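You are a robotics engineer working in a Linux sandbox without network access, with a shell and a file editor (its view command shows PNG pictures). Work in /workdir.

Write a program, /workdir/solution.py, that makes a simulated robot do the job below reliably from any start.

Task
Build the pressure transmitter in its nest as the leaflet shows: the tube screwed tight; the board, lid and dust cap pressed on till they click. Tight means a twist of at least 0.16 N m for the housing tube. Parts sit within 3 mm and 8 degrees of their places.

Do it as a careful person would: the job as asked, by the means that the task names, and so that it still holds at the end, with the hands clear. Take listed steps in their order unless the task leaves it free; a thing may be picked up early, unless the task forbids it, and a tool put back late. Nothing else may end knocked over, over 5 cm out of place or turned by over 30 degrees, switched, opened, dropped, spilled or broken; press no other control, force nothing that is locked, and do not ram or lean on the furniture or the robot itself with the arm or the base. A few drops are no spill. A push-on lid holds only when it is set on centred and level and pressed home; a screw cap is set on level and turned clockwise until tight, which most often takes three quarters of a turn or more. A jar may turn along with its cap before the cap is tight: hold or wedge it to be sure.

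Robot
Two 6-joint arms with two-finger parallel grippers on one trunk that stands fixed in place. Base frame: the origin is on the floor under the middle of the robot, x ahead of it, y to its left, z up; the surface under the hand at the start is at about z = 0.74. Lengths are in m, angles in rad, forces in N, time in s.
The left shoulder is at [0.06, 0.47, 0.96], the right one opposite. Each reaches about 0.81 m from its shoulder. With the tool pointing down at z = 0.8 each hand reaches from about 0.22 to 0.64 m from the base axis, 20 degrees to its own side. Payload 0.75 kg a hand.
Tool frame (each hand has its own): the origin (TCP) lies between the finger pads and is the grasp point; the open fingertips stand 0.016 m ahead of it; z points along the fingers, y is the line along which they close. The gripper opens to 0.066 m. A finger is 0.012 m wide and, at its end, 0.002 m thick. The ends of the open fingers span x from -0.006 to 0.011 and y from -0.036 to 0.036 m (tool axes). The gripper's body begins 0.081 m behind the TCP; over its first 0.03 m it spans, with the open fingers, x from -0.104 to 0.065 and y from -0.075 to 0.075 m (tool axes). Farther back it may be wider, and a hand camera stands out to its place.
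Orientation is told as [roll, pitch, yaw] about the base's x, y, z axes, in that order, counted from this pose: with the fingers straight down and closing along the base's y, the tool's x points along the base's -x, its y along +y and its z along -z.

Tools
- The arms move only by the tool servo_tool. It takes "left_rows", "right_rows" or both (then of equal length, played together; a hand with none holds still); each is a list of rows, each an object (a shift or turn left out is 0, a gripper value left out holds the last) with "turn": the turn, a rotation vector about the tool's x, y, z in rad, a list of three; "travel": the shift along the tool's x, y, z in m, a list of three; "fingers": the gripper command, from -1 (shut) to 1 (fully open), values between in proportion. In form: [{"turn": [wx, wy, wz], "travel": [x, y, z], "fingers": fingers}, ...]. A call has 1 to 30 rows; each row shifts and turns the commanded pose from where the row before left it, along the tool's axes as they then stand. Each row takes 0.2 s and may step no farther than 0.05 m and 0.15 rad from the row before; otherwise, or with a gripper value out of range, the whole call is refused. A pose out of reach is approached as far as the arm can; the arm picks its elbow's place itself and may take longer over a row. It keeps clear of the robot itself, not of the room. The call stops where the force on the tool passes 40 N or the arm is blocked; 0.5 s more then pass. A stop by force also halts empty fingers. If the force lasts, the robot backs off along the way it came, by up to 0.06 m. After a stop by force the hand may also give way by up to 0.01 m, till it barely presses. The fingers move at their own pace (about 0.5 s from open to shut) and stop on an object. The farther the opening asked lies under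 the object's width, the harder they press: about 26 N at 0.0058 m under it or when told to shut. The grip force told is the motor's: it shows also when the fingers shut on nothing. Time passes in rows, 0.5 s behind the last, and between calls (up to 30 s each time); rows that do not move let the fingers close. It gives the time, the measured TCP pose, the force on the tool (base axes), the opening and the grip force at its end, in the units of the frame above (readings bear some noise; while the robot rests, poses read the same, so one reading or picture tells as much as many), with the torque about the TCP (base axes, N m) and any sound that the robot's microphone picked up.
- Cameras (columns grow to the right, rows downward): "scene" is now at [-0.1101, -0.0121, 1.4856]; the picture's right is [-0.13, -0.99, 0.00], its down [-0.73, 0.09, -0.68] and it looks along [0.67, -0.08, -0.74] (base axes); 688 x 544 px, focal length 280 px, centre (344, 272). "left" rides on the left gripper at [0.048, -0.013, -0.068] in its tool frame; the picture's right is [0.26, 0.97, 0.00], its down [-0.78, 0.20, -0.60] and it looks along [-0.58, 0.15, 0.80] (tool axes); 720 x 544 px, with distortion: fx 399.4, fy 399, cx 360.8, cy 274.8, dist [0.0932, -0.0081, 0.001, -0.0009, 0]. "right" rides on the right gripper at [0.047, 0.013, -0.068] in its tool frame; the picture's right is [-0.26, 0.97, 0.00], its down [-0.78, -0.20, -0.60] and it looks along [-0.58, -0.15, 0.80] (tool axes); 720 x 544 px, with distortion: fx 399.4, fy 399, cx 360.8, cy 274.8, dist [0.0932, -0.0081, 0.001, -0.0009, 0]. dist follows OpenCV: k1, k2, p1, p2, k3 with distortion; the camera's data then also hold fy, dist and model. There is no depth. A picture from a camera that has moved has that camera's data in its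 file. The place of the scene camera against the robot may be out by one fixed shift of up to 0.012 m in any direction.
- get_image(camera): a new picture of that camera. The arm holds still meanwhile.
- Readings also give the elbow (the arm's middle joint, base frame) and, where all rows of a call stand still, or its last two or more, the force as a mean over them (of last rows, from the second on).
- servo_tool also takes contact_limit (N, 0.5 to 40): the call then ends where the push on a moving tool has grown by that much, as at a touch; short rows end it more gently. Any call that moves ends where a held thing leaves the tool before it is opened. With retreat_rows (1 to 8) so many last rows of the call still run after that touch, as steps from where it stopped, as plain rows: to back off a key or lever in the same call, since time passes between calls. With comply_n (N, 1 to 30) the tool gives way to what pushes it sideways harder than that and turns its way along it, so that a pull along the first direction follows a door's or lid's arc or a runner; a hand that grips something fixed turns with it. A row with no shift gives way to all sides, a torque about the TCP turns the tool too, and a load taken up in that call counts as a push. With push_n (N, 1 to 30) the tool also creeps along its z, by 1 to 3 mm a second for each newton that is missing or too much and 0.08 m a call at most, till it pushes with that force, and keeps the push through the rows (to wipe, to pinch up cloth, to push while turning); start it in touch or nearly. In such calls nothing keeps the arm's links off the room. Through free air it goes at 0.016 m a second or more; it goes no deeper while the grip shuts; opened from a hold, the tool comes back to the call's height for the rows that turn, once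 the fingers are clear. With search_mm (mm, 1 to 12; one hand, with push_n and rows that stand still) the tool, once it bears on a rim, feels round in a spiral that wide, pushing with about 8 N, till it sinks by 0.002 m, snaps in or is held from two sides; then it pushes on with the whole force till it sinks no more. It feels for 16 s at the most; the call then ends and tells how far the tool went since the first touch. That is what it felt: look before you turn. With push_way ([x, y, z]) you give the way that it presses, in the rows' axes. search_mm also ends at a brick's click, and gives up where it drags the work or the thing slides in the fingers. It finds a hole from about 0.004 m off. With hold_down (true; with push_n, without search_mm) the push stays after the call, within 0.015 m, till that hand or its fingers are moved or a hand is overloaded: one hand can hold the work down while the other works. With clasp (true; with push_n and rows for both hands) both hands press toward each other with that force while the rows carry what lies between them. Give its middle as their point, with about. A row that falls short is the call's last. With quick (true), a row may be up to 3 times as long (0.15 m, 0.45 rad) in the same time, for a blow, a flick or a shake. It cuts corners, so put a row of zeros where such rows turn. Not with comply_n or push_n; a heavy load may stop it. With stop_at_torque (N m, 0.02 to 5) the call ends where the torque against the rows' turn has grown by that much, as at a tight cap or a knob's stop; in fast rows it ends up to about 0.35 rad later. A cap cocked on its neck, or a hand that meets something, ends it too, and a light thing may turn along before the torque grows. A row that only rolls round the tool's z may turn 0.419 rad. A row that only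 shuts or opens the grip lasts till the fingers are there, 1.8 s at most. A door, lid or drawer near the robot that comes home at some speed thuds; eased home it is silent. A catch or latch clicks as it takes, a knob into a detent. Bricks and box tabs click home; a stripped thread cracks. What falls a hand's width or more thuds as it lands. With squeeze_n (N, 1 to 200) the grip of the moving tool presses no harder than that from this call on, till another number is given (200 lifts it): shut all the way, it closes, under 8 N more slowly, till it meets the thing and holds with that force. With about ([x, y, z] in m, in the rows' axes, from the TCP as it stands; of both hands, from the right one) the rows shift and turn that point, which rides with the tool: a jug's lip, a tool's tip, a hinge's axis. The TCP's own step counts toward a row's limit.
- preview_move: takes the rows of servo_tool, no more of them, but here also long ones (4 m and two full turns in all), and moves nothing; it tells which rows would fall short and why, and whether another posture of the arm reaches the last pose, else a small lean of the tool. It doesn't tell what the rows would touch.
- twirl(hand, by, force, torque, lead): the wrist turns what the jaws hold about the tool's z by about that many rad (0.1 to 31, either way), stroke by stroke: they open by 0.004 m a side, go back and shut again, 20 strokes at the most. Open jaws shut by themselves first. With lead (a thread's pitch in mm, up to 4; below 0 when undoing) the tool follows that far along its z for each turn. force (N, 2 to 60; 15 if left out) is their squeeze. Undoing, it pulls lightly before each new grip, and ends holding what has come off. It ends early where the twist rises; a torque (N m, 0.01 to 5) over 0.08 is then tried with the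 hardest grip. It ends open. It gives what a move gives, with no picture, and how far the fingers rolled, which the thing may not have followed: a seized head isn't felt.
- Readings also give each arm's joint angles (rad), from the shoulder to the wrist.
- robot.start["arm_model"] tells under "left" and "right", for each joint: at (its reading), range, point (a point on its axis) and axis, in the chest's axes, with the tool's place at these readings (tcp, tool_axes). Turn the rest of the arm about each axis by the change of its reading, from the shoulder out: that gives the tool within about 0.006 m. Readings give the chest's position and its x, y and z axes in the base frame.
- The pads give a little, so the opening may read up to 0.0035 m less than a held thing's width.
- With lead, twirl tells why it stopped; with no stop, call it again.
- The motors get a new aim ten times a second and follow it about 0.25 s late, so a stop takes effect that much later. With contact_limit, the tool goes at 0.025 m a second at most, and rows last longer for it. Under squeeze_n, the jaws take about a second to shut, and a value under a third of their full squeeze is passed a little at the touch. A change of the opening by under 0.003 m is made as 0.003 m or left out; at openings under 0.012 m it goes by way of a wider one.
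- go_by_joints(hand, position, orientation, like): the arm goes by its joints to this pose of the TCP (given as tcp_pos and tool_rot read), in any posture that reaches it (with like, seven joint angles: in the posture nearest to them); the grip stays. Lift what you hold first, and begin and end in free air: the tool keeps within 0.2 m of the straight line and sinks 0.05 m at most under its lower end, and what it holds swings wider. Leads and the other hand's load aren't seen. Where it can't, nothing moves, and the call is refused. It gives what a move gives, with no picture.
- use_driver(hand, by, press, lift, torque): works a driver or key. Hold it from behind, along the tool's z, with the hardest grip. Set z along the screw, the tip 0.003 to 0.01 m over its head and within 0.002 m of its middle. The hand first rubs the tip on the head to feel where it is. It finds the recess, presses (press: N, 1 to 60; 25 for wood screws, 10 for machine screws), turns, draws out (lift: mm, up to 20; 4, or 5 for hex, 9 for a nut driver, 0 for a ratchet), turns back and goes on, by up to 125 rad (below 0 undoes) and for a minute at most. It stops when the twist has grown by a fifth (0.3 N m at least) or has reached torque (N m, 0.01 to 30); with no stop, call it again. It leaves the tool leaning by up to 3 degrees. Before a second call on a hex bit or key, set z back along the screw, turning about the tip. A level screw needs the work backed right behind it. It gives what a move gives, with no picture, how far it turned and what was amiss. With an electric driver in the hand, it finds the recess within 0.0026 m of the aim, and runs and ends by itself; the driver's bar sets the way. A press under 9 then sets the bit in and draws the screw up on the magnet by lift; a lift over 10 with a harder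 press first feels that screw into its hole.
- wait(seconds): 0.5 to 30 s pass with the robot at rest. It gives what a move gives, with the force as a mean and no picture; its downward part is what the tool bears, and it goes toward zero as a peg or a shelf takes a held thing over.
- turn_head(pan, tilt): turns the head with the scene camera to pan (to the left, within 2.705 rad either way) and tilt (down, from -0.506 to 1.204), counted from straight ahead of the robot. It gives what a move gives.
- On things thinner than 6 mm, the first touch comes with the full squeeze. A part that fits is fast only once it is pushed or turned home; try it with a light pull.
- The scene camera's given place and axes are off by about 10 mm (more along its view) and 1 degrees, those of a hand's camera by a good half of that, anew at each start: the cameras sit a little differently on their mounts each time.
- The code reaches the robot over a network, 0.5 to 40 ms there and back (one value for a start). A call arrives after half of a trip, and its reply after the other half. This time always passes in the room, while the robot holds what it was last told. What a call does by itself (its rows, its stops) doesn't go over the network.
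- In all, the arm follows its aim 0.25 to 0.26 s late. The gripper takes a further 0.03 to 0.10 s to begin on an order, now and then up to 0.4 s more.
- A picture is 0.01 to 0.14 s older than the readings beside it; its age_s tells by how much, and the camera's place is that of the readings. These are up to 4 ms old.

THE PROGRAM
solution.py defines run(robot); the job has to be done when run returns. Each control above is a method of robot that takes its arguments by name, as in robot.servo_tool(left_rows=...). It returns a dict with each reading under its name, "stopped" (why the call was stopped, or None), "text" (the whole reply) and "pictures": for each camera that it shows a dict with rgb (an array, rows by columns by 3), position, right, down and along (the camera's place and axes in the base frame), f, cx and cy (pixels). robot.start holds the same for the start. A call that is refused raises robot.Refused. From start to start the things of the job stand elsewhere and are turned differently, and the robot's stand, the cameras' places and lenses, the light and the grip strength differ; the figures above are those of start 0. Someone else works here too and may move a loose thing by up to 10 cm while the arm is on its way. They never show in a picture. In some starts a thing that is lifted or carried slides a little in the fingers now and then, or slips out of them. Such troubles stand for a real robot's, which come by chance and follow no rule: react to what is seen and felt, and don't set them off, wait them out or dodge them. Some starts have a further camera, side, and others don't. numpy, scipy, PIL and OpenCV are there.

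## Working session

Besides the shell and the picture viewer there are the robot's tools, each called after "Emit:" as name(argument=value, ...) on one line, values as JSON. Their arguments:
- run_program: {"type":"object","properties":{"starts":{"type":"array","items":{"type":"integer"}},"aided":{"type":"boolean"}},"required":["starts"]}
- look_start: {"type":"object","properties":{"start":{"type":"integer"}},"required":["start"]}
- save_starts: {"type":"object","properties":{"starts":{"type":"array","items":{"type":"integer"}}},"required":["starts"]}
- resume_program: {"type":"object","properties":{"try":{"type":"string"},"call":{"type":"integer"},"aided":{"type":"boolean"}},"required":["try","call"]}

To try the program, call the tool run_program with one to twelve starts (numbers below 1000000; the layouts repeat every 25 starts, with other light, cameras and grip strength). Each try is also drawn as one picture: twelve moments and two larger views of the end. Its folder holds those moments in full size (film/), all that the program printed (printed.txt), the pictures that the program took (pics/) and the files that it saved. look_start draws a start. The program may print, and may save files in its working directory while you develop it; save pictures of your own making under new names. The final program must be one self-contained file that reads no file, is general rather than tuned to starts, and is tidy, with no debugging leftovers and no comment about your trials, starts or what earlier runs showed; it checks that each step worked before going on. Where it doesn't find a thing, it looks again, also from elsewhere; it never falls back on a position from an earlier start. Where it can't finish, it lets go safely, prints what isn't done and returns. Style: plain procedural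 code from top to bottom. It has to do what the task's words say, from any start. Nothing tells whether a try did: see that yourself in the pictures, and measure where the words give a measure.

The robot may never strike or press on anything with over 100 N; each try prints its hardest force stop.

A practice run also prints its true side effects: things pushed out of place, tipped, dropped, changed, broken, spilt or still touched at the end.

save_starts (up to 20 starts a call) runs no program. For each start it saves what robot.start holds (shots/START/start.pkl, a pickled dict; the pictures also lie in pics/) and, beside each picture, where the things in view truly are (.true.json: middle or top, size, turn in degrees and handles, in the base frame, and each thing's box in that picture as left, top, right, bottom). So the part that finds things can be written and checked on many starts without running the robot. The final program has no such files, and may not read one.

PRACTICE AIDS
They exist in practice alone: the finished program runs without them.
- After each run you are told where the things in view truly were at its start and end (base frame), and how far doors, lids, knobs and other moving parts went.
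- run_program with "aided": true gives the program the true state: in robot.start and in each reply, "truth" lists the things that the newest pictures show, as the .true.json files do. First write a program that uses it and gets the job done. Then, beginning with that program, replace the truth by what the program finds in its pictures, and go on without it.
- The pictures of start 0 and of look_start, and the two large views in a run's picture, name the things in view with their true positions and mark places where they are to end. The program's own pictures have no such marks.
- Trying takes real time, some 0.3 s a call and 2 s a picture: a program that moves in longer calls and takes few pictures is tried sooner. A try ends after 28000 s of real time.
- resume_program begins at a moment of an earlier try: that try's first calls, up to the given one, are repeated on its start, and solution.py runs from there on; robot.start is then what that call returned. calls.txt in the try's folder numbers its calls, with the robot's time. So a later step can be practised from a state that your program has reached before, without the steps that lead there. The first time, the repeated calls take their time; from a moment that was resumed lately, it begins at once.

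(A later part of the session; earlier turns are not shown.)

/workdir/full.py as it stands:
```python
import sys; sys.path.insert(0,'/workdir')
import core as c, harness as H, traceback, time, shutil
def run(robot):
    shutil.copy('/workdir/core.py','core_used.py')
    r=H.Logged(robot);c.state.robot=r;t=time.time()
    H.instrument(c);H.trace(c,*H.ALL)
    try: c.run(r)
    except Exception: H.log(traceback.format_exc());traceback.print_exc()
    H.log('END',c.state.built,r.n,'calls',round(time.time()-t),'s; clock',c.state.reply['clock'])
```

View /workdir/runs/071_start158/film.png

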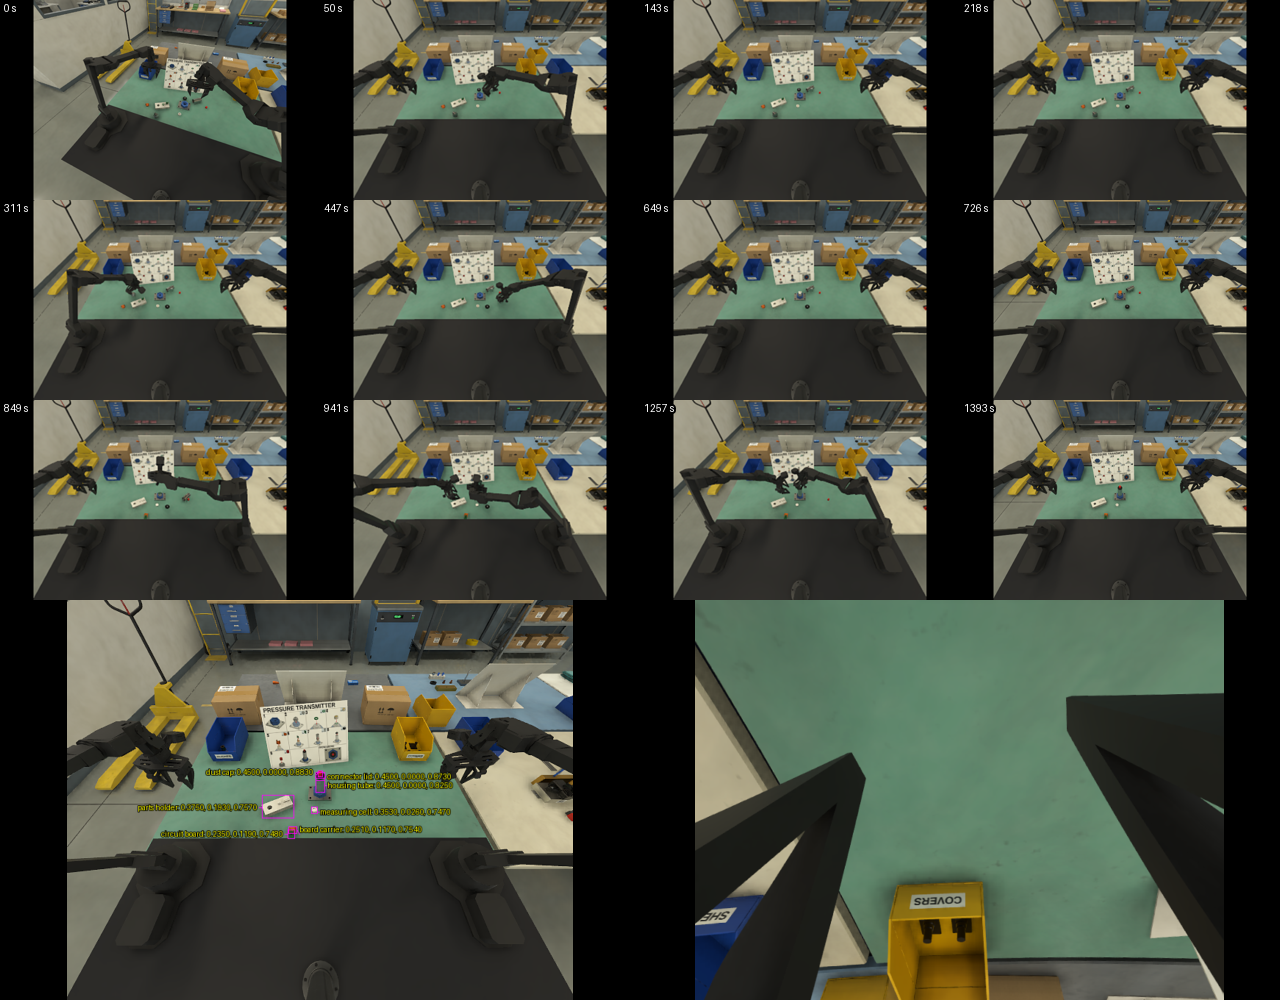

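View /workdir/runs/071_start156/film.png

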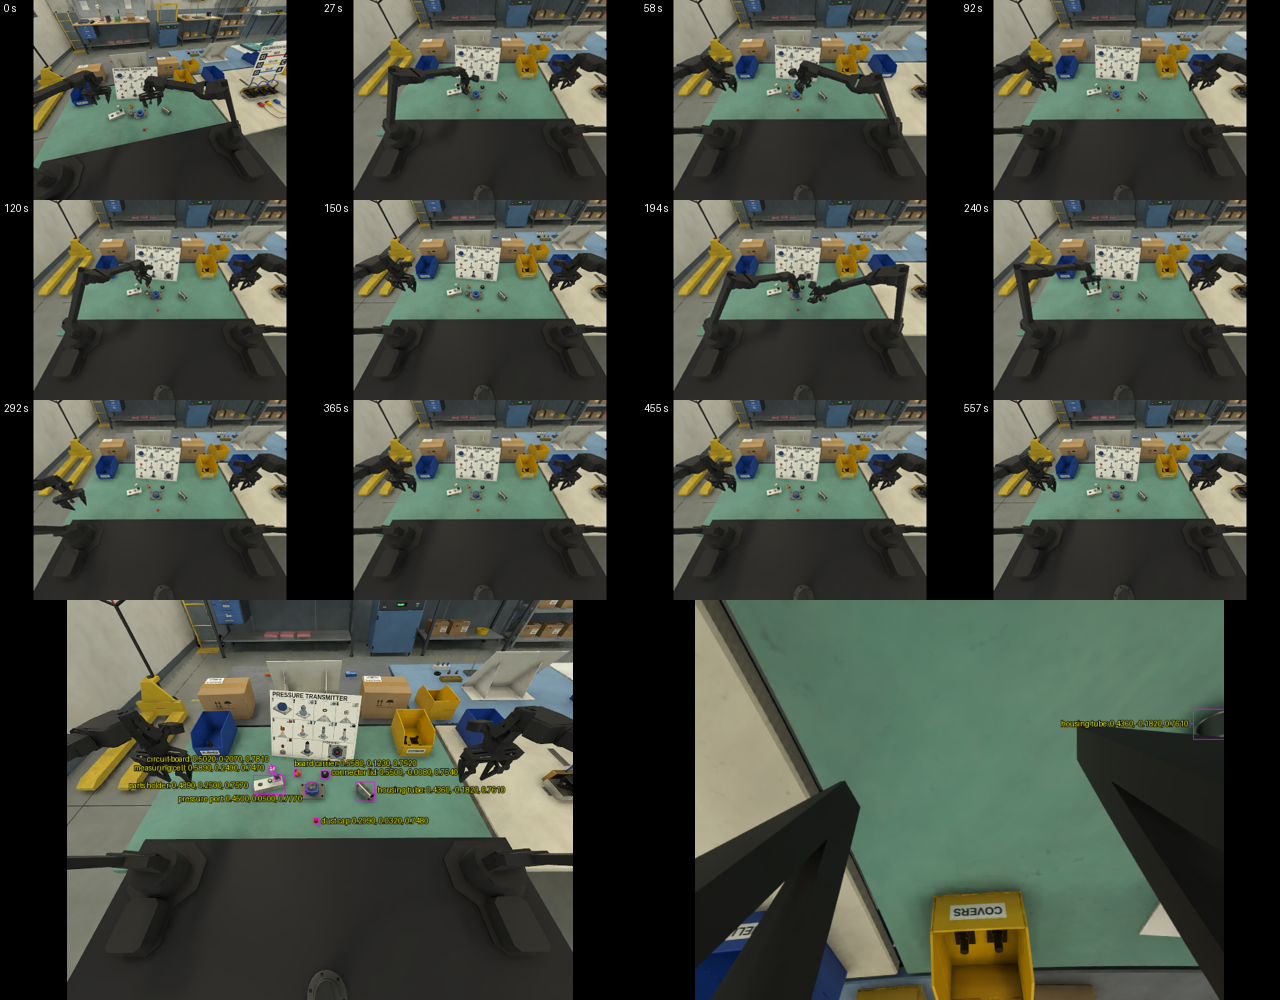

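```bash
cd /workdir && cat pp.py; ls runs/071_start158/pics | grep png | tr '\n' ' '; echo; ls runs/071_start156/pics | grep png | tr '\n' ' '; ls runs/071_start156/pics | head -8
```

```text
"""pp.py cols scale run name... -> v/a.png from saved pics"""
import sys,cv2,numpy as np
cols,s,run=int(sys.argv[1]),float(sys.argv[2]),sys.argv[3];ims=[]
for n in sys.argv[4:]:
    im=cv2.imread(f'runs/{run}/pics/{n}.png')
    if 'scene' not in n: im=im[::-1,::-1]
    im=cv2.copyMakeBorder(np.ascontiguousarray(im),0,0,0,720-im.shape[1],cv2.BORDER_CONSTANT);im=cv2.resize(im,None,fx=s,fy=s,interpolation=cv2.INTER_AREA)
    cv2.putText(im,n,(5,18),0,.6,(0,255,255),2);ims.append(im)
while len(ims)%cols: ims.append(ims[0]*0)
cv2.imwrite('v/a.png',np.vstack([np.hstack(ims[i:i+cols]) for i in range(0,len(ims),cols)]))
000_left.png 000_right.png 000_scene.png 005_scene.png 007_left.png 009_left.png 012_left.png 014_left.png 017_left.png 019_left.png 022_left.png 024_left.png 027_left.png 032_right.png 034_right.png 037_right.png 039_right.png 042_right.png 044_right.png 047_right.png 049_right.png 052_right.png 056_scene.png 057_scene.png 060_left.png 062_left.png 065_left.png 068_left.png 073_right.png 076_right.png 078_right.png 082_scene.png 086_left.png 088_left.png 134_right.png 138_scene.png 142_left.png 144_left.png 181_left.png 185_scene.png 188_left.png 191_left.png 221_left.png 224_scene.png 227_right.png 229_right.png 262_right.png 266_scene.png 269_right.png 271_right.png 290_right.png 291_left.png 304_right.png 305_left.png 337_left.png 338_right.png 343_scene.png 346_left.png 348_left.png 364_left.png 365_right.png 374_left.png 375_right.png 389_left.png 390_right.png 396_scene.png 399_right.png 401_right.png 421_right.png 422_left.png 428_right.png 429_left.png 443_left.png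 444_right.png 450_scene.png 453_left.png 455_left.png 474_left.png 475_right.png 485_left.png 486_right.png 503_left.png 504_right.png 510_scene.png 513_left.png 515_left.png 534_left.png 535_right.png 547_left.png 548_right.png 569_left.png 570_right.png 576_scene.png 579_right.png 581_right.png 608_left.png 609_right.png 613_right.png 616_scene.png 618_right.png 621_scene.png 623_right.png 626_scene.png 628_right.png 631_right.png 633_right.png 658_right.png 659_left.png 663_right.png 664_left.png 718_left.png 719_right.png 821_left.png 822_right.png 827_scene.png 830_right.png 832_right.png 847_right.png 848_left.png 855_right.png 856_left.png 863_right.png 864_left.png 887_left.png 888_right.png 893_scene.png 896_right.png 898_right.png 920_right.png 921_left.png 925_right.png 926_left.png 950_left.png 951_right.png 974_left.png 975_right.png 
000_left.png 000_right.png 000_scene.png 004_scene.png 006_left.png 008_left.png 011_left.png 013_left.png 016_left.png 018_left.png 021_left.png 024_left.png 027_left.png 032_right.png 034_right.png 037_right.png 039_right.png 042_right.png 044_right.png 047_right.png 049_right.png 052_right.png 056_scene.png 057_scene.png 059_left.png 062_left.png 064_left.png 067_left.png 069_left.png 074_right.png 077_right.png 081_scene.png 084_left.png 087_left.png 105_left.png 106_right.png 109_left.png 110_right.png 133_left.png 134_right.png 140_scene.png 143_left.png 147_left.png 150_left.png 153_scene.png 155_left.png 157_left.png 159_left.png 161_left.png 164_left.png 166_left.png 170_right.png 175_left.png 179_right.png 184_left.png 188_right.png 192_left.png 195_left.png 199_right.png 204_left.png 208_right.png 212_left.png 217_right.png 221_left.png 223_left.png 228_right.png 232_left.png 236_right.png 241_left.png 245_right.png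 250_left.png 252_left.png 256_right.png 260_left.png 265_right.png 269_left.png 273_right.png 278_left.png 280_left.png 284_right.png 289_left.png 293_right.png 297_left.png 301_right.png 306_left.png 308_left.png 312_right.png 316_left.png 321_right.png 325_left.png 329_right.png 000_left.json
000_left.png
000_right.json
000_right.png
000_scene.json
000_scene.png
004_scene.json
004_scene.png
```

```bash
cd /workdir && cp -r runs/071_start158/pics v/p158 && cp -r runs/071_start156/pics v/p156; python3 pp.py 3 0.62 071_start158 569_left 570_right 576_scene 579_right 581_right 608_left 609_right 613_right 616_scene 618_right 658_right 659_left && cp v/a.png v/b.png; python3 pp.py 3 0.62 071_start156 059_left 133_left 140_scene 143_left 147_left 150_left 153_scene 155_left 157_left; sed -n 535,585p runs/071_start158/calls.txt | tr '\n' ';'; echo; sed -n 125,150p runs/071_start156/calls.txt | tr '\n' ';'
```

```text
535 816.8 s get_image;536 818.1 s servo_tool;537 819.0 s servo_tool;538 820.0 s servo_tool;539 820.9 s servo_tool;540 821.8 s servo_tool;541 822.7 s servo_tool;542 823.6 s servo_tool;543 824.8 s servo_tool;544 825.7 s servo_tool;545 826.8 s servo_tool;546 827.7 s servo_tool;547 828.8 s servo_tool;548 830.9 s servo_tool;549 831.9 s servo_tool;550 832.8 s servo_tool;551 833.9 s servo_tool;552 835.3 s servo_tool;553 837.6 s servo_tool;554 843.4 s servo_tool;555 844.3 s servo_tool;556 847.4 s servo_tool;557 848.5 s servo_tool;558 849.2 s go_by_joints;559 853.0 s servo_tool;560 858.0 s servo_tool;561 858.0 s get_image;562 858.0 s get_image;563 864.0 s servo_tool;564 864.8 s go_by_joints;565 867.3 s servo_tool;566 867.3 s get_image;567 873.1 s servo_tool;568 873.9 s go_by_joints;569 873.9 s get_image;570 877.4 s servo_tool;571 877.4 s get_image;572 884.1 s servo_tool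;573 884.8 s go_by_joints;574 884.8 s get_image;575 889.1 s servo_tool;576 889.1 s get_image;577 893.1 s servo_tool;578 893.9 s go_by_joints;579 893.9 s get_image;580 897.3 s servo_tool;581 897.4 s get_image;582 900.8 s servo_tool;583 904.8 s servo_tool;584 904.8 s get_image;585 906.6 s servo_tool;
125 234.4 s get_image;126 240.4 s servo_tool;127 240.4 s get_image;128 244.4 s servo_tool;129 245.1 s go_by_joints;130 245.1 s get_image;131 248.6 s servo_tool;132 248.6 s get_image;133 251.2 s servo_tool;134 251.2 s get_image;135 255.1 s servo_tool;136 255.1 s get_image;137 258.0 s servo_tool;138 258.0 s get_image;139 262.0 s servo_tool;140 262.1 s get_image;141 265.1 s servo_tool;142 265.1 s get_image;143 268.5 s servo_tool;144 269.2 s go_by_joints;145 272.6 s servo_tool;146 272.7 s get_image;147 276.1 s servo_tool;148 276.8 s go_by_joints;149 279.6 s servo_tool;150 279.6 s get_image;
```

View /workdir/v/b.png

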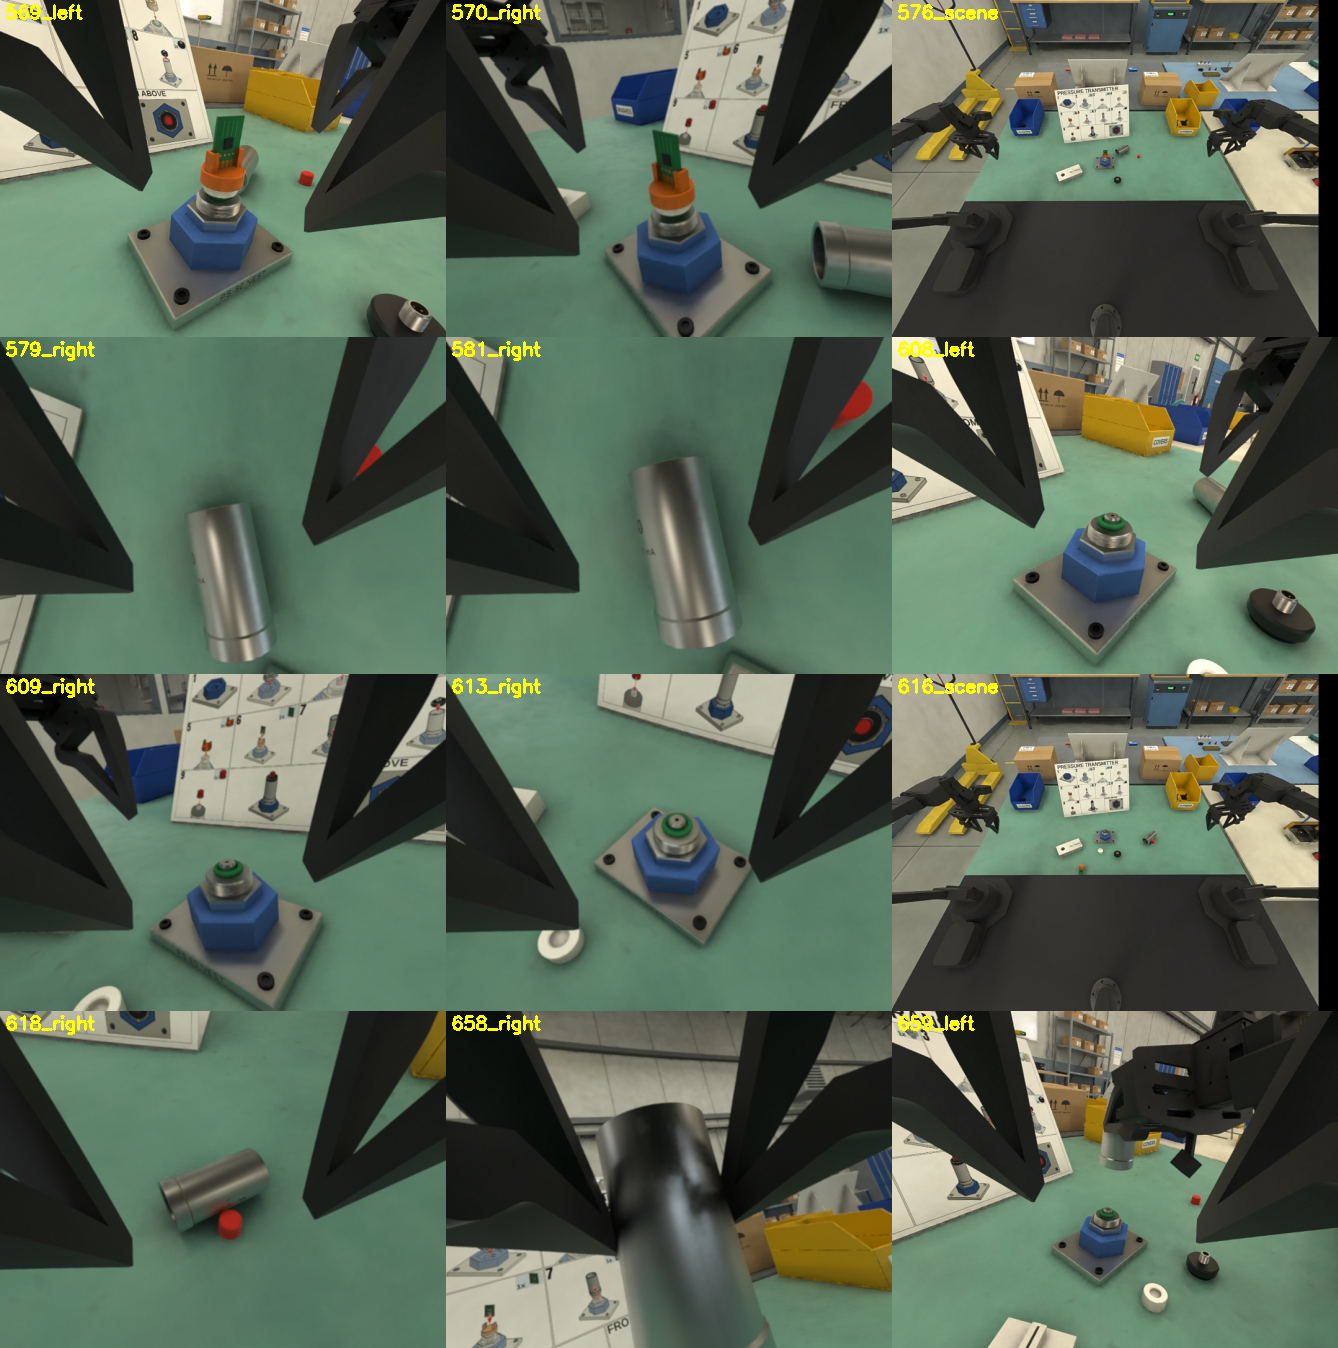

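View /workdir/v/a.png

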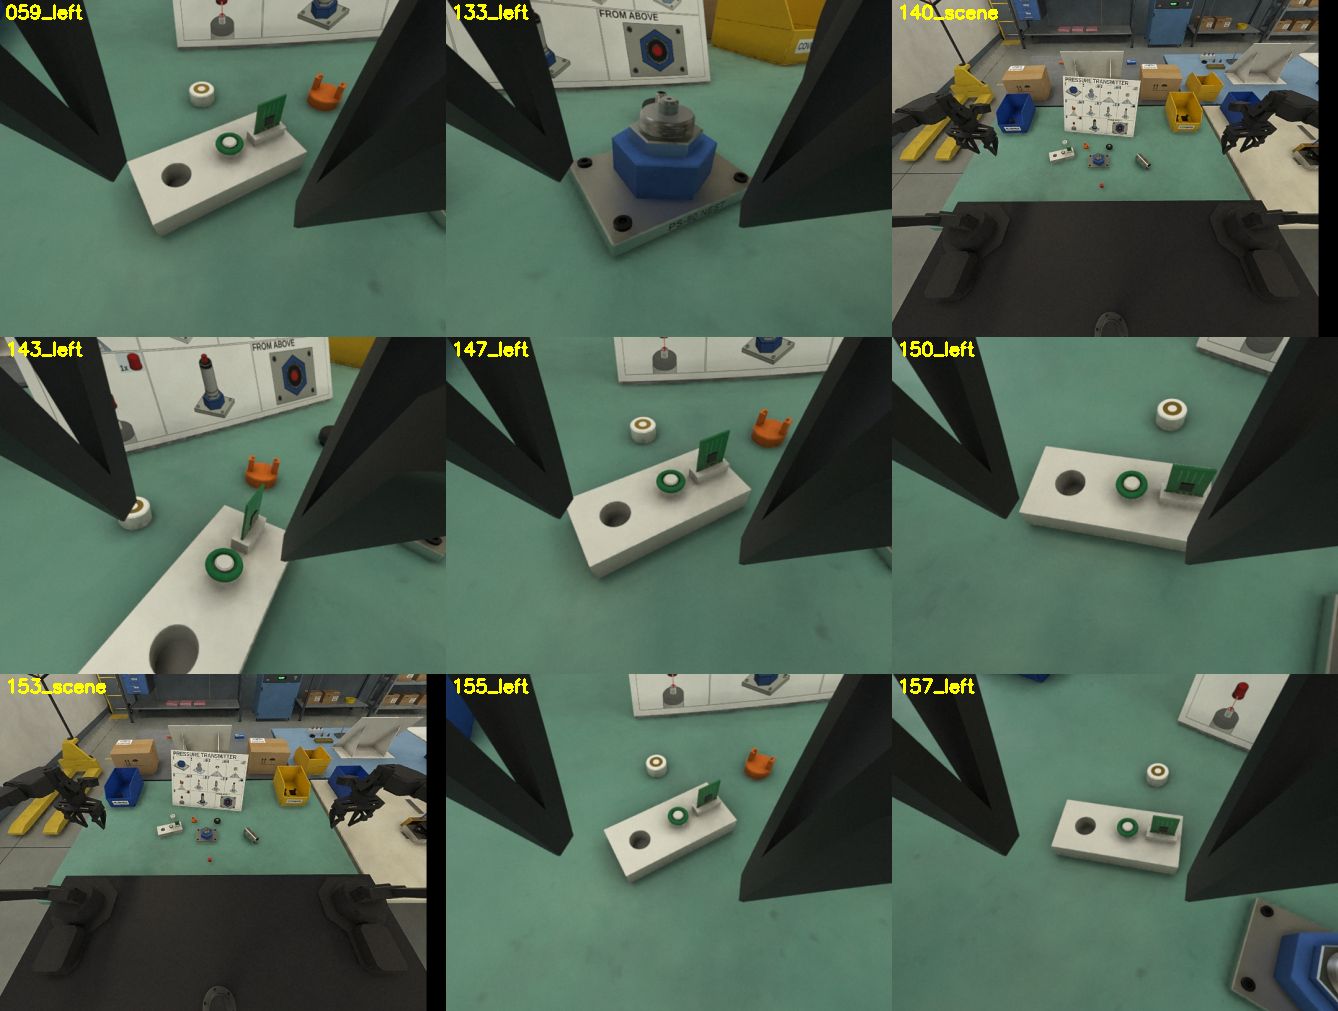

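```bash
cd /workdir && cat > solution.py <<'E'
def run(robot):
    print(robot.start['stopped']); print(robot.start['text'])
E
```

```text
(no output)
```

Emit:
resume_program(try="071_start158", call=554, aided=true)

```text
start 158: the program ran to its end; ended at 843 s after 0 calls; force stops 0; side effects: none; picture: runs/072_start158/film.png
truly, at the start (base frame, m): pressure port middle [0.251, 0.208, 0.764], turned 75.0 degrees; measuring cell middle [0.341, 0.02, 0.747], turned 51.0 degrees; board carrier middle [0.339, 0.33, 0.752], turned -67.0 degrees; circuit board middle [0.394, 0.153, 0.781], turned -64.0 degrees; housing tube middle [0.541, -0.104, 0.761], turned -55.0 degrees; connector lid middle [0.534, 0.01, 0.754], turned -133.0 degrees; dust cap middle [0.497, -0.198, 0.748], turned -172.0 degrees; parts holder middle [0.374, 0.194, 0.757], turned -64.0 degrees; brass bush middle [0.725, 0.478, 0.755], turned 180.0 degrees; transmitter leaflet middle [0.738, 0.064, 0.873], turned -81.0 degrees; brass bush middle [0.726, 0.52, 0.755], turned 180.0 degrees
truly, at the end (base frame, m): pressure port middle [0.45, -0.001, 0.777], turned -90.0 degrees; measuring cell middle [0.353, 0.026, 0.747], turned 126.0 degrees; board carrier middle [0.251, 0.117, 0.754], turned -98.0 degrees; circuit board middle [0.235, 0.119, 0.748], turned -98.0 degrees; connector lid middle [0.332, -0.065, 0.755], turned -163.0 degrees; parts holder middle [0.375, 0.193, 0.757], turned -64.0 degrees; transmitter leaflet middle [0.738, 0.064, 0.873], turned -81.0 degrees
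stopped in row 22 (right hand): the held thing left the tool; the commanded pose is now the measured one
clock: 843.4
left_tcp_pos: [0.2938, 0.4594, 1.0003]
left_tool_rot: [0.045, 0.029, -0.164]
left_wrist_force: [1.0, -0.2, -0.4]
left_torque: [0.01, -0.04, 0.01]
left_opening: 0.0657
left_gripper_force: 0.1
left_joint angles: [0.086, -0.375, 0.0, 2.152, -0.047, 1.393, -0.072]
left_elbow: [0.0062, 0.4748, 1.2608]
right_tcp_pos: [0.4324, 0.0034, 0.9427]
right_tool_rot: [0.033, -0.909, 0.007]
right_wrist_force: [-1.1, -4.4, -0.3]
right_torque: [0.12, 0.01, 0.14]
right_opening: 0.0
right_gripper_force: 26.1
right_joint angles: [1.138, 0.651, 0.0, 1.25, -0.986, 0.995, 1.58]
right_elbow: [0.156, -0.2619, 1.1629]
right joints allow a turn about the tool's z of: [1.396, -4.538]
chest position: [-0.0002, -0.0, 0.9601]
chest axes: [[1.0, 0.0, 0.0], [0.0, 1.0, 0.0], [0.0, 0.0, 1.0]]
head pan, tilt: [0.0, 0.951]
stopped in row 22 (right hand): the held thing left the tool; the commanded pose is now the measured one
```

```bash
cd /workdir && cp full.py solution.py
```

```text
(no output)
```

Emit:
run_program(starts=[156,158], aided=false)

```text
start 156: the program ran to its end; ended at 990 s after 659 calls; force stops 0; side effects: none; picture: runs/073_start156/film.png
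truly, at the start (base frame, m): pressure port middle [0.464, 0.131, 0.766], turned -159.0 degrees; sealing gasket middle [0.492, 0.24, 0.772], turned -73.0 degrees; measuring cell middle [0.589, 0.249, 0.747], turned 109.0 degrees; board carrier middle [0.558, 0.123, 0.752], turned -140.0 degrees; circuit board middle [0.502, 0.207, 0.781], turned -73.0 degrees; housing tube middle [0.436, -0.182, 0.761], turned -147.0 degrees; connector lid middle [0.55, -0.008, 0.754], turned -133.0 degrees; dust cap middle [0.299, 0.032, 0.748], turned -71.0 degrees; parts holder middle [0.489, 0.25, 0.757], turned -73.0 degrees; transmitter leaflet middle [0.757, 0.043, 0.873], turned -98.0 degrees
truly, at the end (base frame, m): pressure port middle [0.45, 0.05, 0.777], turned 151.0 degrees; housing tube middle [0.45, 0.05, 0.825], turned -166.0 degrees; connector lid middle [0.45, 0.05, 0.873], turned -114.0 degrees; dust cap middle [0.45, 0.05, 0.883], turned -59.0 degrees; parts holder middle [0.488, 0.251, 0.757], turned -73.0 degrees
The transmitter is built.

start 158: the program ran to its end; ended at 1375 s after 926 calls; force stops 0; side effects: none; picture: runs/073_start158/film.png
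truly, at the start (base frame, m): pressure port middle [0.251, 0.208, 0.764], turned 75.0 degrees; measuring cell middle [0.341, 0.02, 0.747], turned 51.0 degrees; board carrier middle [0.339, 0.33, 0.752], turned -67.0 degrees; circuit board middle [0.394, 0.153, 0.781], turned -64.0 degrees; housing tube middle [0.541, -0.104, 0.761], turned -55.0 degrees; connector lid middle [0.534, 0.01, 0.754], turned -133.0 degrees; dust cap middle [0.497, -0.198, 0.748], turned -172.0 degrees; parts holder middle [0.374, 0.194, 0.757], turned -64.0 degrees; brass bush middle [0.725, 0.478, 0.755], turned 180.0 degrees; transmitter leaflet middle [0.738, 0.064, 0.873], turned -81.0 degrees; brass bush middle [0.726, 0.52, 0.755], turned 180.0 degrees
truly, at the end (base frame, m): pressure port middle [0.45, 0.0, 0.777], turned -152.0 degrees; housing tube middle [0.45, 0.0, 0.825], turned -177.0 degrees; connector lid middle [0.45, 0.0, 0.873], turned -163.0 degrees; dust cap middle [0.45, 0.0, 0.883], turned -152.0 degrees; parts holder middle [0.374, 0.194, 0.757], turned -64.0 degrees
The transmitter is built.
```

```bash
cd /workdir && cat src/20_shapes.py src/40_vision.py; cat v/p156/143_left.json; ls -la runs/073_start156/replies.pkl runs/070_start142/replies.pkl; grep -n "resight\|examine\|RAISED" runs/073_start156/log.txt | cut -c1-120 | head -30; grep RAISED runs/073_start158/log.txt
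```

```text
# ---------------------------------------------------------------- shapes

def lathe(profile, sides=36, at=(0, 0), phase=0.0):
    """The corners of a round solid, from (diameter, height) pairs."""
    a = phase + np.arange(sides) * 2 * np.pi / sides
    return np.vstack([np.c_[at[0] + d / 2 * np.cos(a), at[1] + d / 2 * np.sin(a), np.full(sides, z)]
                      for d, z in profile])


def disc(diameter, low, high, sides=36, at=(0, 0)):
    return lathe([(diameter, low), (diameter, high)], sides, at)


def hexagon(*profile):
    """A six-sided solid, from (width across flats, height) pairs."""
    return lathe([(flats / np.cos(30 * DEG), z) for flats, z in profile], 6, phase=30 * DEG)


def block(xs, ys, zs):
    return np.array(list(itertools.product(xs, ys, zs)), float)


def shape(*solids, crease=56):
    """A union of convex solids: their face planes, and each edge with the two faces that meet in it.

    Edges show in a picture on the outline, and where the faces meet at more than the crease angle.
    """
    ends, faces, planes = [], [], []
    for corners in solids:
        hull = ConvexHull(corners * MM)
        equations = hull.equations
        planes.append(equations[np.unique(equations.round(6), axis=0, return_index=True)[1]])
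        for i, j in np.ndindex(hull.neighbors.shape):
            k = hull.neighbors[i, j]
            if k > i and equations[i, :3] @ equations[k, :3] < 0.9999:
                ends.append(hull.points[np.delete(hull.simplices[i], j)])
                faces.append(equations[[i, k]])
    faces = np.array(faces)
    corners = np.vstack(solids) * MM
    middle = (corners.min(0) + corners.max(0)) / 2
    return SimpleNamespace(solids=[s * MM for s in solids], corners=corners, planes=planes, ends=np.array(ends),
                           faces=faces, sharp=(faces[:, 0, :3] * faces[:, 1, :3]).sum(1) < np.cos(crease * DEG),
                           middle=middle, radius=np.linalg.norm(corners - middle, axis=1).max())


SHAPES = {
    "nest": shape(block((-54.9, 54.9), (-42, 42), (0, 8.2)), hexagon((59.1, 8.2), (59.1, 35.2)),
                  hexagon((41.7, 35.2), (41.7, 35.23)),
                  *[disc(9.6, 8.2, 11.5, 16, (x, y)) for x in (-45, 45) for y in (-32, 32)]),
    "holder": shape(block((-65, 65), (-30, 30), (0, 21.6)), disc(22.4, 21.6, 21.63, 24, (-36, 0)),
                    disc(15.9, 21.6, 30, 20, (10, 0)), disc(11, 30, 34.5, 20, (10, 0)),
                    block((30, 60), (-6, 6), (21.6, 30.4))),
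    "port": shape(disc(20.8, 0, 17.9), hexagon((39.4, 17.9), (41.4, 19.2), (41.4, 32.9), (39.4, 34.2)),
                  lathe([(34.2, 34.2), (34.2, 42.9), (31.8, 44)]), lathe([(12.2, 44), (12.2, 50.8), (9.6, 52.2)], 24),
                  disc(2.6, 52.2, 52.23, 12), crease=40),
    "gasket": shape(lathe([(17.6 + 4.4 * np.cos(a), 2.2 + 2.2 * np.sin(a)) for a in np.arange(-3, 4) * 30 * DEG])),
    "cell": shape(lathe([(25.9, 0), (25.9, 13), (24.7, 13.6)]), disc(16.8, 13.6, 13.63), disc(8, 13.63, 13.66, 24),
                  disc(12.6, -0.03, 0, 24)),
    "carrier": shape(disc(31.9, 0, 10.9), disc(26.4, -0.03, 0),
                     *[block((9.5 * s, 14.7 * s), (-3.95, 3.95), (10.9, 24.8)) for s in (-1, 1)]),
    "board": shape(block((-12, 12), (-0.8, 0.8), (0, 37.6))),
    "tube": shape(lathe([(41.5, 0), (41.5, 11.4), (40, 12)]), disc(40, 12, 80), disc(34, 80, 80.03),
                  disc(35, -0.03, 0)),
    "lid": shape(disc(32, 0, 6.9), lathe([(39.7, 6.9), (39.7, 15.3), (36.8, 17)]),
                 lathe([(11.9, 17), (11.9, 28), (10.4, 28.8)], 24)),
    "cap": shape(lathe([(18.9, 0), (18.9, 0.9), (17.2, 14.7), (15.6, 15.7)]), disc(12.8, -0.03, 0, 24)),
    "mouth": shape(disc(34, -0.1, 0.1)),
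    "plate": shape(block((-300, PLATE_FRONT / MM), (-800, 800), (0, PLATE_HEIGHT / MM))),
    "finger": shape(np.array([[-1.5, 0, 17], [8.5, 0, 17.8], [-1.5, 2, 17], [8.5, 2, 17.5], [-26, 7, -50],
                              [36, 7, -50], [-26, 30, -50], [36, 32, -50], [14.3, 17.3, -15]])),
}

# The three straight edges that the hand's camera sees of a fingertip, in the tool frame with the fingers shut.
TIP_EDGES = MM * np.array([[(0.5, -0.09, 17.25), (6.5, 0.03, 17.48)], [(-3.31, 0.24, 13.8), (-13.69, 3.13, -15)],
                           [(8.29, 3.11, 14.55), (12.94, 13.05, -8.4)]])

# ---------------------------------------------------------------- fitting shapes to pictures

def project(view, points):
    """The pixels of points that are given in the camera's frame."""
    depth = np.maximum(points[..., 2], MM)
    x, y = np.clip(points[..., 0] / depth, -2, 2), np.clip(points[..., 1] / depth, -2, 2)
    k1, k2, p1, p2, _ = view.dist
    r = x * x + y * y
    scale = 1 + k1 * r + k2 * r * r
    return np.stack([x * scale + 2 * p1 * x * y + p2 * (r + 2 * x * x),
                     y * scale + p1 * (r + 2 * y * y) + 2 * p2 * x * y], -1) * view.focal + view.centre


def pixels_of(view, points):
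    return project(view, apply(inverse(view.pose), points))


def in_picture(view, pixels):
    return ((pixels > 5) & (pixels < np.array(view.rgb.shape[1::-1]) - 6)).all(1)


def on_plane(view, pixels, height):
    """Where the rays through these pixels meet a level plane."""
    flat = ((np.array(pixels, float) - view.centre) / view.focal).reshape(-1, 1, 2)
    flat = cv2.undistortPoints(flat, np.eye(3), view.dist)[:, 0]
    rays = np.c_[flat, np.ones(len(flat))] @ view.pose[:3, :3].T
    return view.pose[:3, 3] + rays * ((height - view.pose[2, 3]) / np.minimum(rays[:, 2:], -0.02))


def view_of(picture):
    left, _, right = np.linalg.svd(np.c_[picture["right"], picture["down"], picture["along"]])
    image = cv2.GaussianBlur(picture["rgb"].astype(np.float32), (0, 0), 0.7)
    soft = cv2.GaussianBlur(image, (0, 0), 1.0)
    return SimpleNamespace(rgb=picture["rgb"], image=image, pose=frame(left @ right, picture["position"]),
                           slopes=(cv2.Sobel(soft, -1, 1, 0) / 8, cv2.Sobel(soft, -1, 0, 1) / 8),
                           focal=np.array([picture["f"], picture.get("fy", picture["f"])]),
                           centre=np.array([picture["cx"], picture["cy"]]),
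                           dist=np.array(picture.get("dist", np.zeros(5)), float), fingers=[])


def camera_pose(hand, joints, errors=None):
    errors = state.errors[hand] if errors is None else errors
    return chain(hand, true_joints(hand, joints, errors))[0] @ state.mount[hand] @ nudge(errors[12:])


def look(hand):
    """A picture of a hand's camera, with its calibrated pose and the fingers that may be in its way."""
    view = view_of(state.robot.get_image(camera=hand)["pictures"][hand])
    view.hand, view.width = hand, opening(hand)
    view.joints = solve_joints(hand, view.pose @ inverse(state.mount[hand]))
    view.tool = chain(hand, true_joints(hand, view.joints))[0]
    view.pose = camera_pose(hand, view.joints)
    view.fingers = finger_poses(view.tool, view.width) + finger_poses(tool_pose(OTHER[hand]), opening(OTHER[hand]))
    return view


def hidden(name, pose, eye, points, margin=0.0):
    """Which points a shape hides from an eye."""
    solid, back = SHAPES[name], inverse(pose)
    eye, rays = apply(back, eye), apply(back, points) - apply(back, eye)
    length = np.linalg.norm(rays, axis=1)
    covered = np.zeros(len(points), bool)
    near = np.linalg.norm(np.cross(rays, solid.middle - eye), axis=1) < (solid.radius + margin) * length
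    for planes in solid.planes if near.any() else ():
        rate = rays[near] @ planes[:, :3].T
        crossing = -(planes[:, :3] @ eye + planes[:, 3] - margin + 2e-5) / np.where(np.abs(rate) < 1e-12, 1e-12, rate)
        enter, leave = np.where(rate < 0, crossing, -9).max(1), np.where(rate >= 0, crossing, 9).min(1)
        covered[near] |= (enter < leave) & (leave > 0) & (enter < 1 - 0.2 * MM / length[near])
    return covered


def outline(view, name, pose, others=(), gap=3.0):
    """Points along the edges of a shape that a camera can see, and the edges' directions."""
    solid, eye = SHAPES[name], view.pose[:3, 3]
    facing = solid.faces[..., :3] @ apply(inverse(pose), eye) + solid.faces[..., 3] > 0
    ends = apply(pose, solid.ends[(facing[:, 0] != facing[:, 1]) | (solid.sharp & facing.any(1))])
    seen = apply(inverse(view.pose), ends)
    length = np.linalg.norm(np.diff(project(view, seen), axis=1)[:, 0], axis=1) * (seen[..., 2].min(1) > 0.015)
    total = np.cumsum(length)
    along = np.arange(gap / 2, length.sum() - 1e-6, gap)
    edge = np.searchsorted(total, along)
    ways = ends[edge, 1] - ends[edge, 0]
    points = ends[edge, 1] - ways * ((total[edge] - along) / length[edge])[:, None]
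    keep = in_picture(view, pixels_of(view, points))
    screens = [(name, pose, 0)] + [(n, p, 0) for n, p in others] + [("finger", p, 0.5 * MM) for p in view.fingers]
    for screen, place, margin in screens:
        keep[keep] = ~hidden(screen, place, eye, points[keep], margin)
    return points[keep], ways[keep] / np.linalg.norm(ways[keep], axis=1)[:, None]


def edge_pixels(view, points, ways):
    """The pixels of edge points and the directions across the edges."""
    pixels = pixels_of(view, points)
    along = pixels_of(view, points + 0.1 * MM * ways) - pixels
    along /= np.linalg.norm(along, axis=1)[:, None] + 1e-12
    return pixels, np.c_[-along[:, 1], along[:, 0]]


def snap(view, pixels, across, reach):
    """How far from each pixel the best edge of the picture lies, and how clear it is (0 to 1)."""
    steps = np.arange(-reach - 1, reach + 1.01, 0.5)
    colours = 0
    for aside in (-1.3, 0, 1.3):
        grid = (pixels + aside * across[:, ::-1] * [1, -1])[:, None] + across[:, None] * steps[:, None]
        colours = colours + cv2.remap(view.image, grid.astype(np.float32), None, cv2.INTER_CUBIC,
                                      borderMode=cv2.BORDER_REPLICATE) / 3
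    slope = np.linalg.norm(colours[:, 2:] - colours[:, :-2], axis=2)
    before, here, after = slope[:, :-2], slope[:, 1:-1], slope[:, 2:]
    merit = np.sqrt(here) * np.exp(-0.8 * (steps[2:-2] / reach) ** 2) * ((here >= before) & (here > after))
    best = np.arange(len(pixels)), merit.argmax(1)
    a, b, c = before[best], here[best], after[best]
    clear = np.clip((b - 3) / 6, 0, 1) * (merit[best] > 0)
    return np.where(clear > 0, steps[2:-2][best[1]] + 0.25 * (a - c) / np.minimum(a - 2 * b + c, -1e-6), 0), clear


def edge_strength(gx, gy, across):
    """How well the picture's slopes tell of an edge that runs the expected way (0 to 1)."""
    right = np.linalg.norm(gx * across[..., :1] + gy * across[..., 1:], axis=-1)
    wrong = np.linalg.norm(gx * across[..., 1:] - gy * across[..., :1], axis=-1)
    return np.maximum(right - 1.5 * wrong, 0) / (right + 4)


def best_shift(view, pixels, across, reach, step=2):
    """The shift in the picture that lays these edges best on its own, and how well (0 to 1)."""
    if len(pixels) < 10:
        return np.zeros(2), 0.0
    steps = np.arange(-(reach // step), reach // step + 1) * step
    shifts = np.stack(np.meshgrid(steps, steps), -1).reshape(-1, 1, 2)
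    at = np.clip(np.rint(pixels).astype(int) + shifts, 0, np.array(view.rgb.shape[1::-1]) - 1)
    scores = edge_strength(*(slope[at[..., 1], at[..., 0]] for slope in view.slopes), across).mean(1)
    return shifts[scores.argmax(), 0], scores.max()


def aligned(view, name, pose, turns=(-6, -3, 0, 3, 6), reach=12, others=()):
    """Turns and shifts a resting thing till its edges lie best on those of the picture. Returns (score, pose)."""
    middle, found = apply(pose, SHAPES[name].middle), []
    for angle in turns:
        turned = about(middle, spin(angle * DEG)) @ pose
        pixel_shift, score = best_shift(view, *edge_pixels(view, *outline(view, name, turned, others, 5)), reach)
        found.append((score, shift(*(on_plane(view, [pixels_of(view, middle) + pixel_shift], middle[2])[0] - middle))
                      @ turned))
    return max(found, key=lambda pair: pair[0])


def unknown(name, pose, spread, axes=None):
    """A pose to be fitted. The spread (3 mm, 3 degrees) tells how far it may be off along and about the axes."""
    if axes is None:
        axes = frame(place=apply(pose, SHAPES[name].middle))
    return SimpleNamespace(name=name, start=pose, pose=pose, axes=axes, change=np.zeros(6),
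                           spread=np.array(spread, float) * np.repeat([MM, DEG], 3))


def displace(body, change):
    body.change, body.pose = change, body.axes @ nudge(change) @ inverse(body.axes) @ body.start


def edge_rates(view, points, across, axes):
    """How fast edge points cross their edges in the picture as they move along and about the axes."""
    here = pixels_of(view, points)
    rate = np.stack([((pixels_of(view, points + 1e-6 * e) - here) * across).sum(1) * 1e6 for e in np.eye(3)], 1)
    return np.c_[rate @ axes[:3, :3], np.cross(points - axes[:3, 3], rate) @ axes[:3, :3]]


def fit(views, bodies, reaches=(8, 5, 3, 2, 2), screens=(), camera_spread=(0.5, 0.15)):
    """Fits bodies and cameras together to the edges in the pictures.

    Each body gets its pose, the count of its edge points in view, the share of them that was found (support) and
    the covariance of its change. Returns the cameras with theirs.
    """
    cameras = [unknown(None, v.pose, np.repeat(camera_spread, 3), v.pose) for v in views]
    views = [SimpleNamespace(**vars(v)) for v in views]
    every = cameras + bodies
    slots = [slice(6 * i, 6 * i + 6) for i in range(len(every))]
    for reach in reaches:
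        prior = np.concatenate([u.spread for u in every]) ** -2
        normal, pull = np.diag(prior), -prior * np.concatenate([u.change for u in every])
        for body in bodies:
            body.count, body.support = 0, 0.0
        for (view, camera, own), (body, slot) in itertools.product(zip(views, cameras, slots),
                                                                   zip(bodies, slots[len(views):])):
            view.pose = camera.pose
            others = [(b.name, b.pose) for b in bodies if b is not body] + list(screens)
            points, ways = outline(view, body.name, body.pose, others)
            if len(points) == 0:
                continue
            pixels, across = edge_pixels(view, points, ways)
            offset, clear = snap(view, pixels, across, reach)
            rates = np.zeros((len(points), len(prior)))
            rates[:, own] = -edge_rates(view, points, across, camera.axes)
            rates[:, slot] = edge_rates(view, points, across, body.axes)
            weight = clear / (1 + (offset / (0.2 * reach + 0.1)) ** 2) / 2
            normal += rates.T @ (rates * weight[:, None])
            pull += rates.T @ (weight * offset)
            body.count += len(points)
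            body.support += np.sum((clear > 0.1) & (np.abs(offset) < 1.0))
        covariance = np.linalg.inv(normal)
        step = covariance @ pull
        for u, slot in zip(every, slots):
            displace(u, u.change + step[slot])
            u.covariance = covariance[slot, slot]
    for body in bodies:
        body.support /= max(body.count, 1)
    return cameras


def likely_changes(views, body, screens, scale, count):
    """Draws many changes of a body's pose, and gives those that lay its edges best on the pictures' own."""
    steps, rates, profiles = np.arange(-60, 61), [np.zeros((1, 6))], [np.zeros((1, 121))]
    for view in views:
        points, ways = outline(view, body.name, body.pose, screens, 6)
        if len(points):
            pixels, across = edge_pixels(view, points, ways)
            grid = (pixels[:, None] + across[:, None] * steps[:, None]).astype(np.float32)
            profiles.append(edge_strength(*(cv2.remap(s, grid, None, cv2.INTER_LINEAR) for s in view.slopes),
                                          across[:, None]))
            rates.append(edge_rates(view, points, across, body.axes))
    rates, profiles = np.vstack(rates), np.vstack(profiles)
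    draws = np.random.default_rng(0).normal(size=(5000, 6)) * scale
    offsets = (draws * body.spread) @ rates.T
    scores = profiles[np.arange(len(rates)), np.clip(np.rint(offsets).astype(int), -60, 60) + 60].mean(1)
    best = []
    for _ in range(count):
        best.append(scores.argmax())
        scores[np.abs(offsets - offsets[best[-1]]).mean(1) < 2.5] = -1
    return body.change + draws[best] * body.spread


def sought(views, body, screens):
    """The body, fitted from the best of several starts within its spread."""
    tries = []
    for change in likely_changes(views, body, screens, 1.0, 4):
        one = SimpleNamespace(**vars(body))
        displace(one, change)
        displace(one, likely_changes(views, one, screens, 0.25, 1)[0])
        fit(views, [one], (4, 3, 2, 2), screens, (0.2, 0.05))
        tries.append(one)
    return max(tries, key=lambda one: one.support - 0.004 * np.sum((one.change / one.spread) ** 2))
{"position": [0.4413, 0.3118, 0.8983], "right": [0.6699, 0.7366, -0.0933], "down": [0.5244, -0.3805, 0.7617], "along": [0.5255, -0.5592, -0.6411], "f": 399.4, "cx": 360.8, "cy": 274.8, "fy": 399.0, "dist": [0.0932, -0.0081, 0.001, -0.0009, 0], "model": "radial", "age_s": 0.039}-rw-r--r-- 1 agent agent 164265701 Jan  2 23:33 runs/070_start142/replies.pkl
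-rw-r--r-- 1 agent agent 131142581 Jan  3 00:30 runs/073_start156/replies.pkl
1:48 examine   holder True [490.66 251.83 755.36] lean 0 
2:50 examine   cell True [589.59 250.94 745.95] lean 0 
3:52 examine   port True [465.94 132.37 764.36] lean 0 
4:54 examine   carrier True [558.74 125.28 752.18] lean 0 
5:56 examine   cap True [298.45  33.78 747.87] lean 0 
6:60 examine   lid True [550.4   -7.28 753.92] lean 0 
7:62 examine   tube True [ 438.1  -180.61  759.11] lean 91 
11:68 resight   port True [465.81 132.46 764.13] lean 0 
12:70 resight   port True [465.65 132.42 764.02] lean 0 
64:130 resight   gasket True [493.19 242.04 769.89] lean 0 
65:132 resight   gasket True [493.15 241.99 770.06] lean 0 
100:175 resight   cell True [590.31 250.37 745.64] lean 0 
101:177 resight   cell True [590.01 249.93 745.54] lean 0 
139:223 resight   carrier True [558.57 124.89 752.37] lean 0 
140:225 resight   carrier True [557.88 124.88 752.25] lean 0 
184:277 resight   board True [502.07 209.34 778.91] lean 0 
185:279 resight   board True [501.87 209.02 779.04] lean 0 
229:333 resight   tube True [ 437.86 -181.05  758.38] lean 90 
230:335 resight   tube True [ 437.9  -180.89  758.28] lean 90 
257:366 examine   tube True [349.38 -81.78 759.83] lean 91 
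260:373 resight   tube True [347.74 -82.46 761.18] lean 92 
261:375 resight   tube True [347.61 -82.3  761.4 ] lean 92 
374:533 resight   lid True [550.02  -7.08 753.96] lean 0 
375:535 resight   lid True [550.09  -6.99 754.05] lean 0 
430:602 resight   cap True [298.18  33.36 748.17] lean 0 
431:604 resight   cap True [297.95  33.5  748.06] lean 0 
235 play right RAISED Lost() w0.0
235 glide right RAISED Lost() w0.0
235 pick right RAISED Lost() w0.0
390 play left RAISED Lost() w0.0
390 inch left RAISED Lost() w0.0
390 lower left RAISED Lost() w0.0
390 insert left RAISED Lost() w0.0
```

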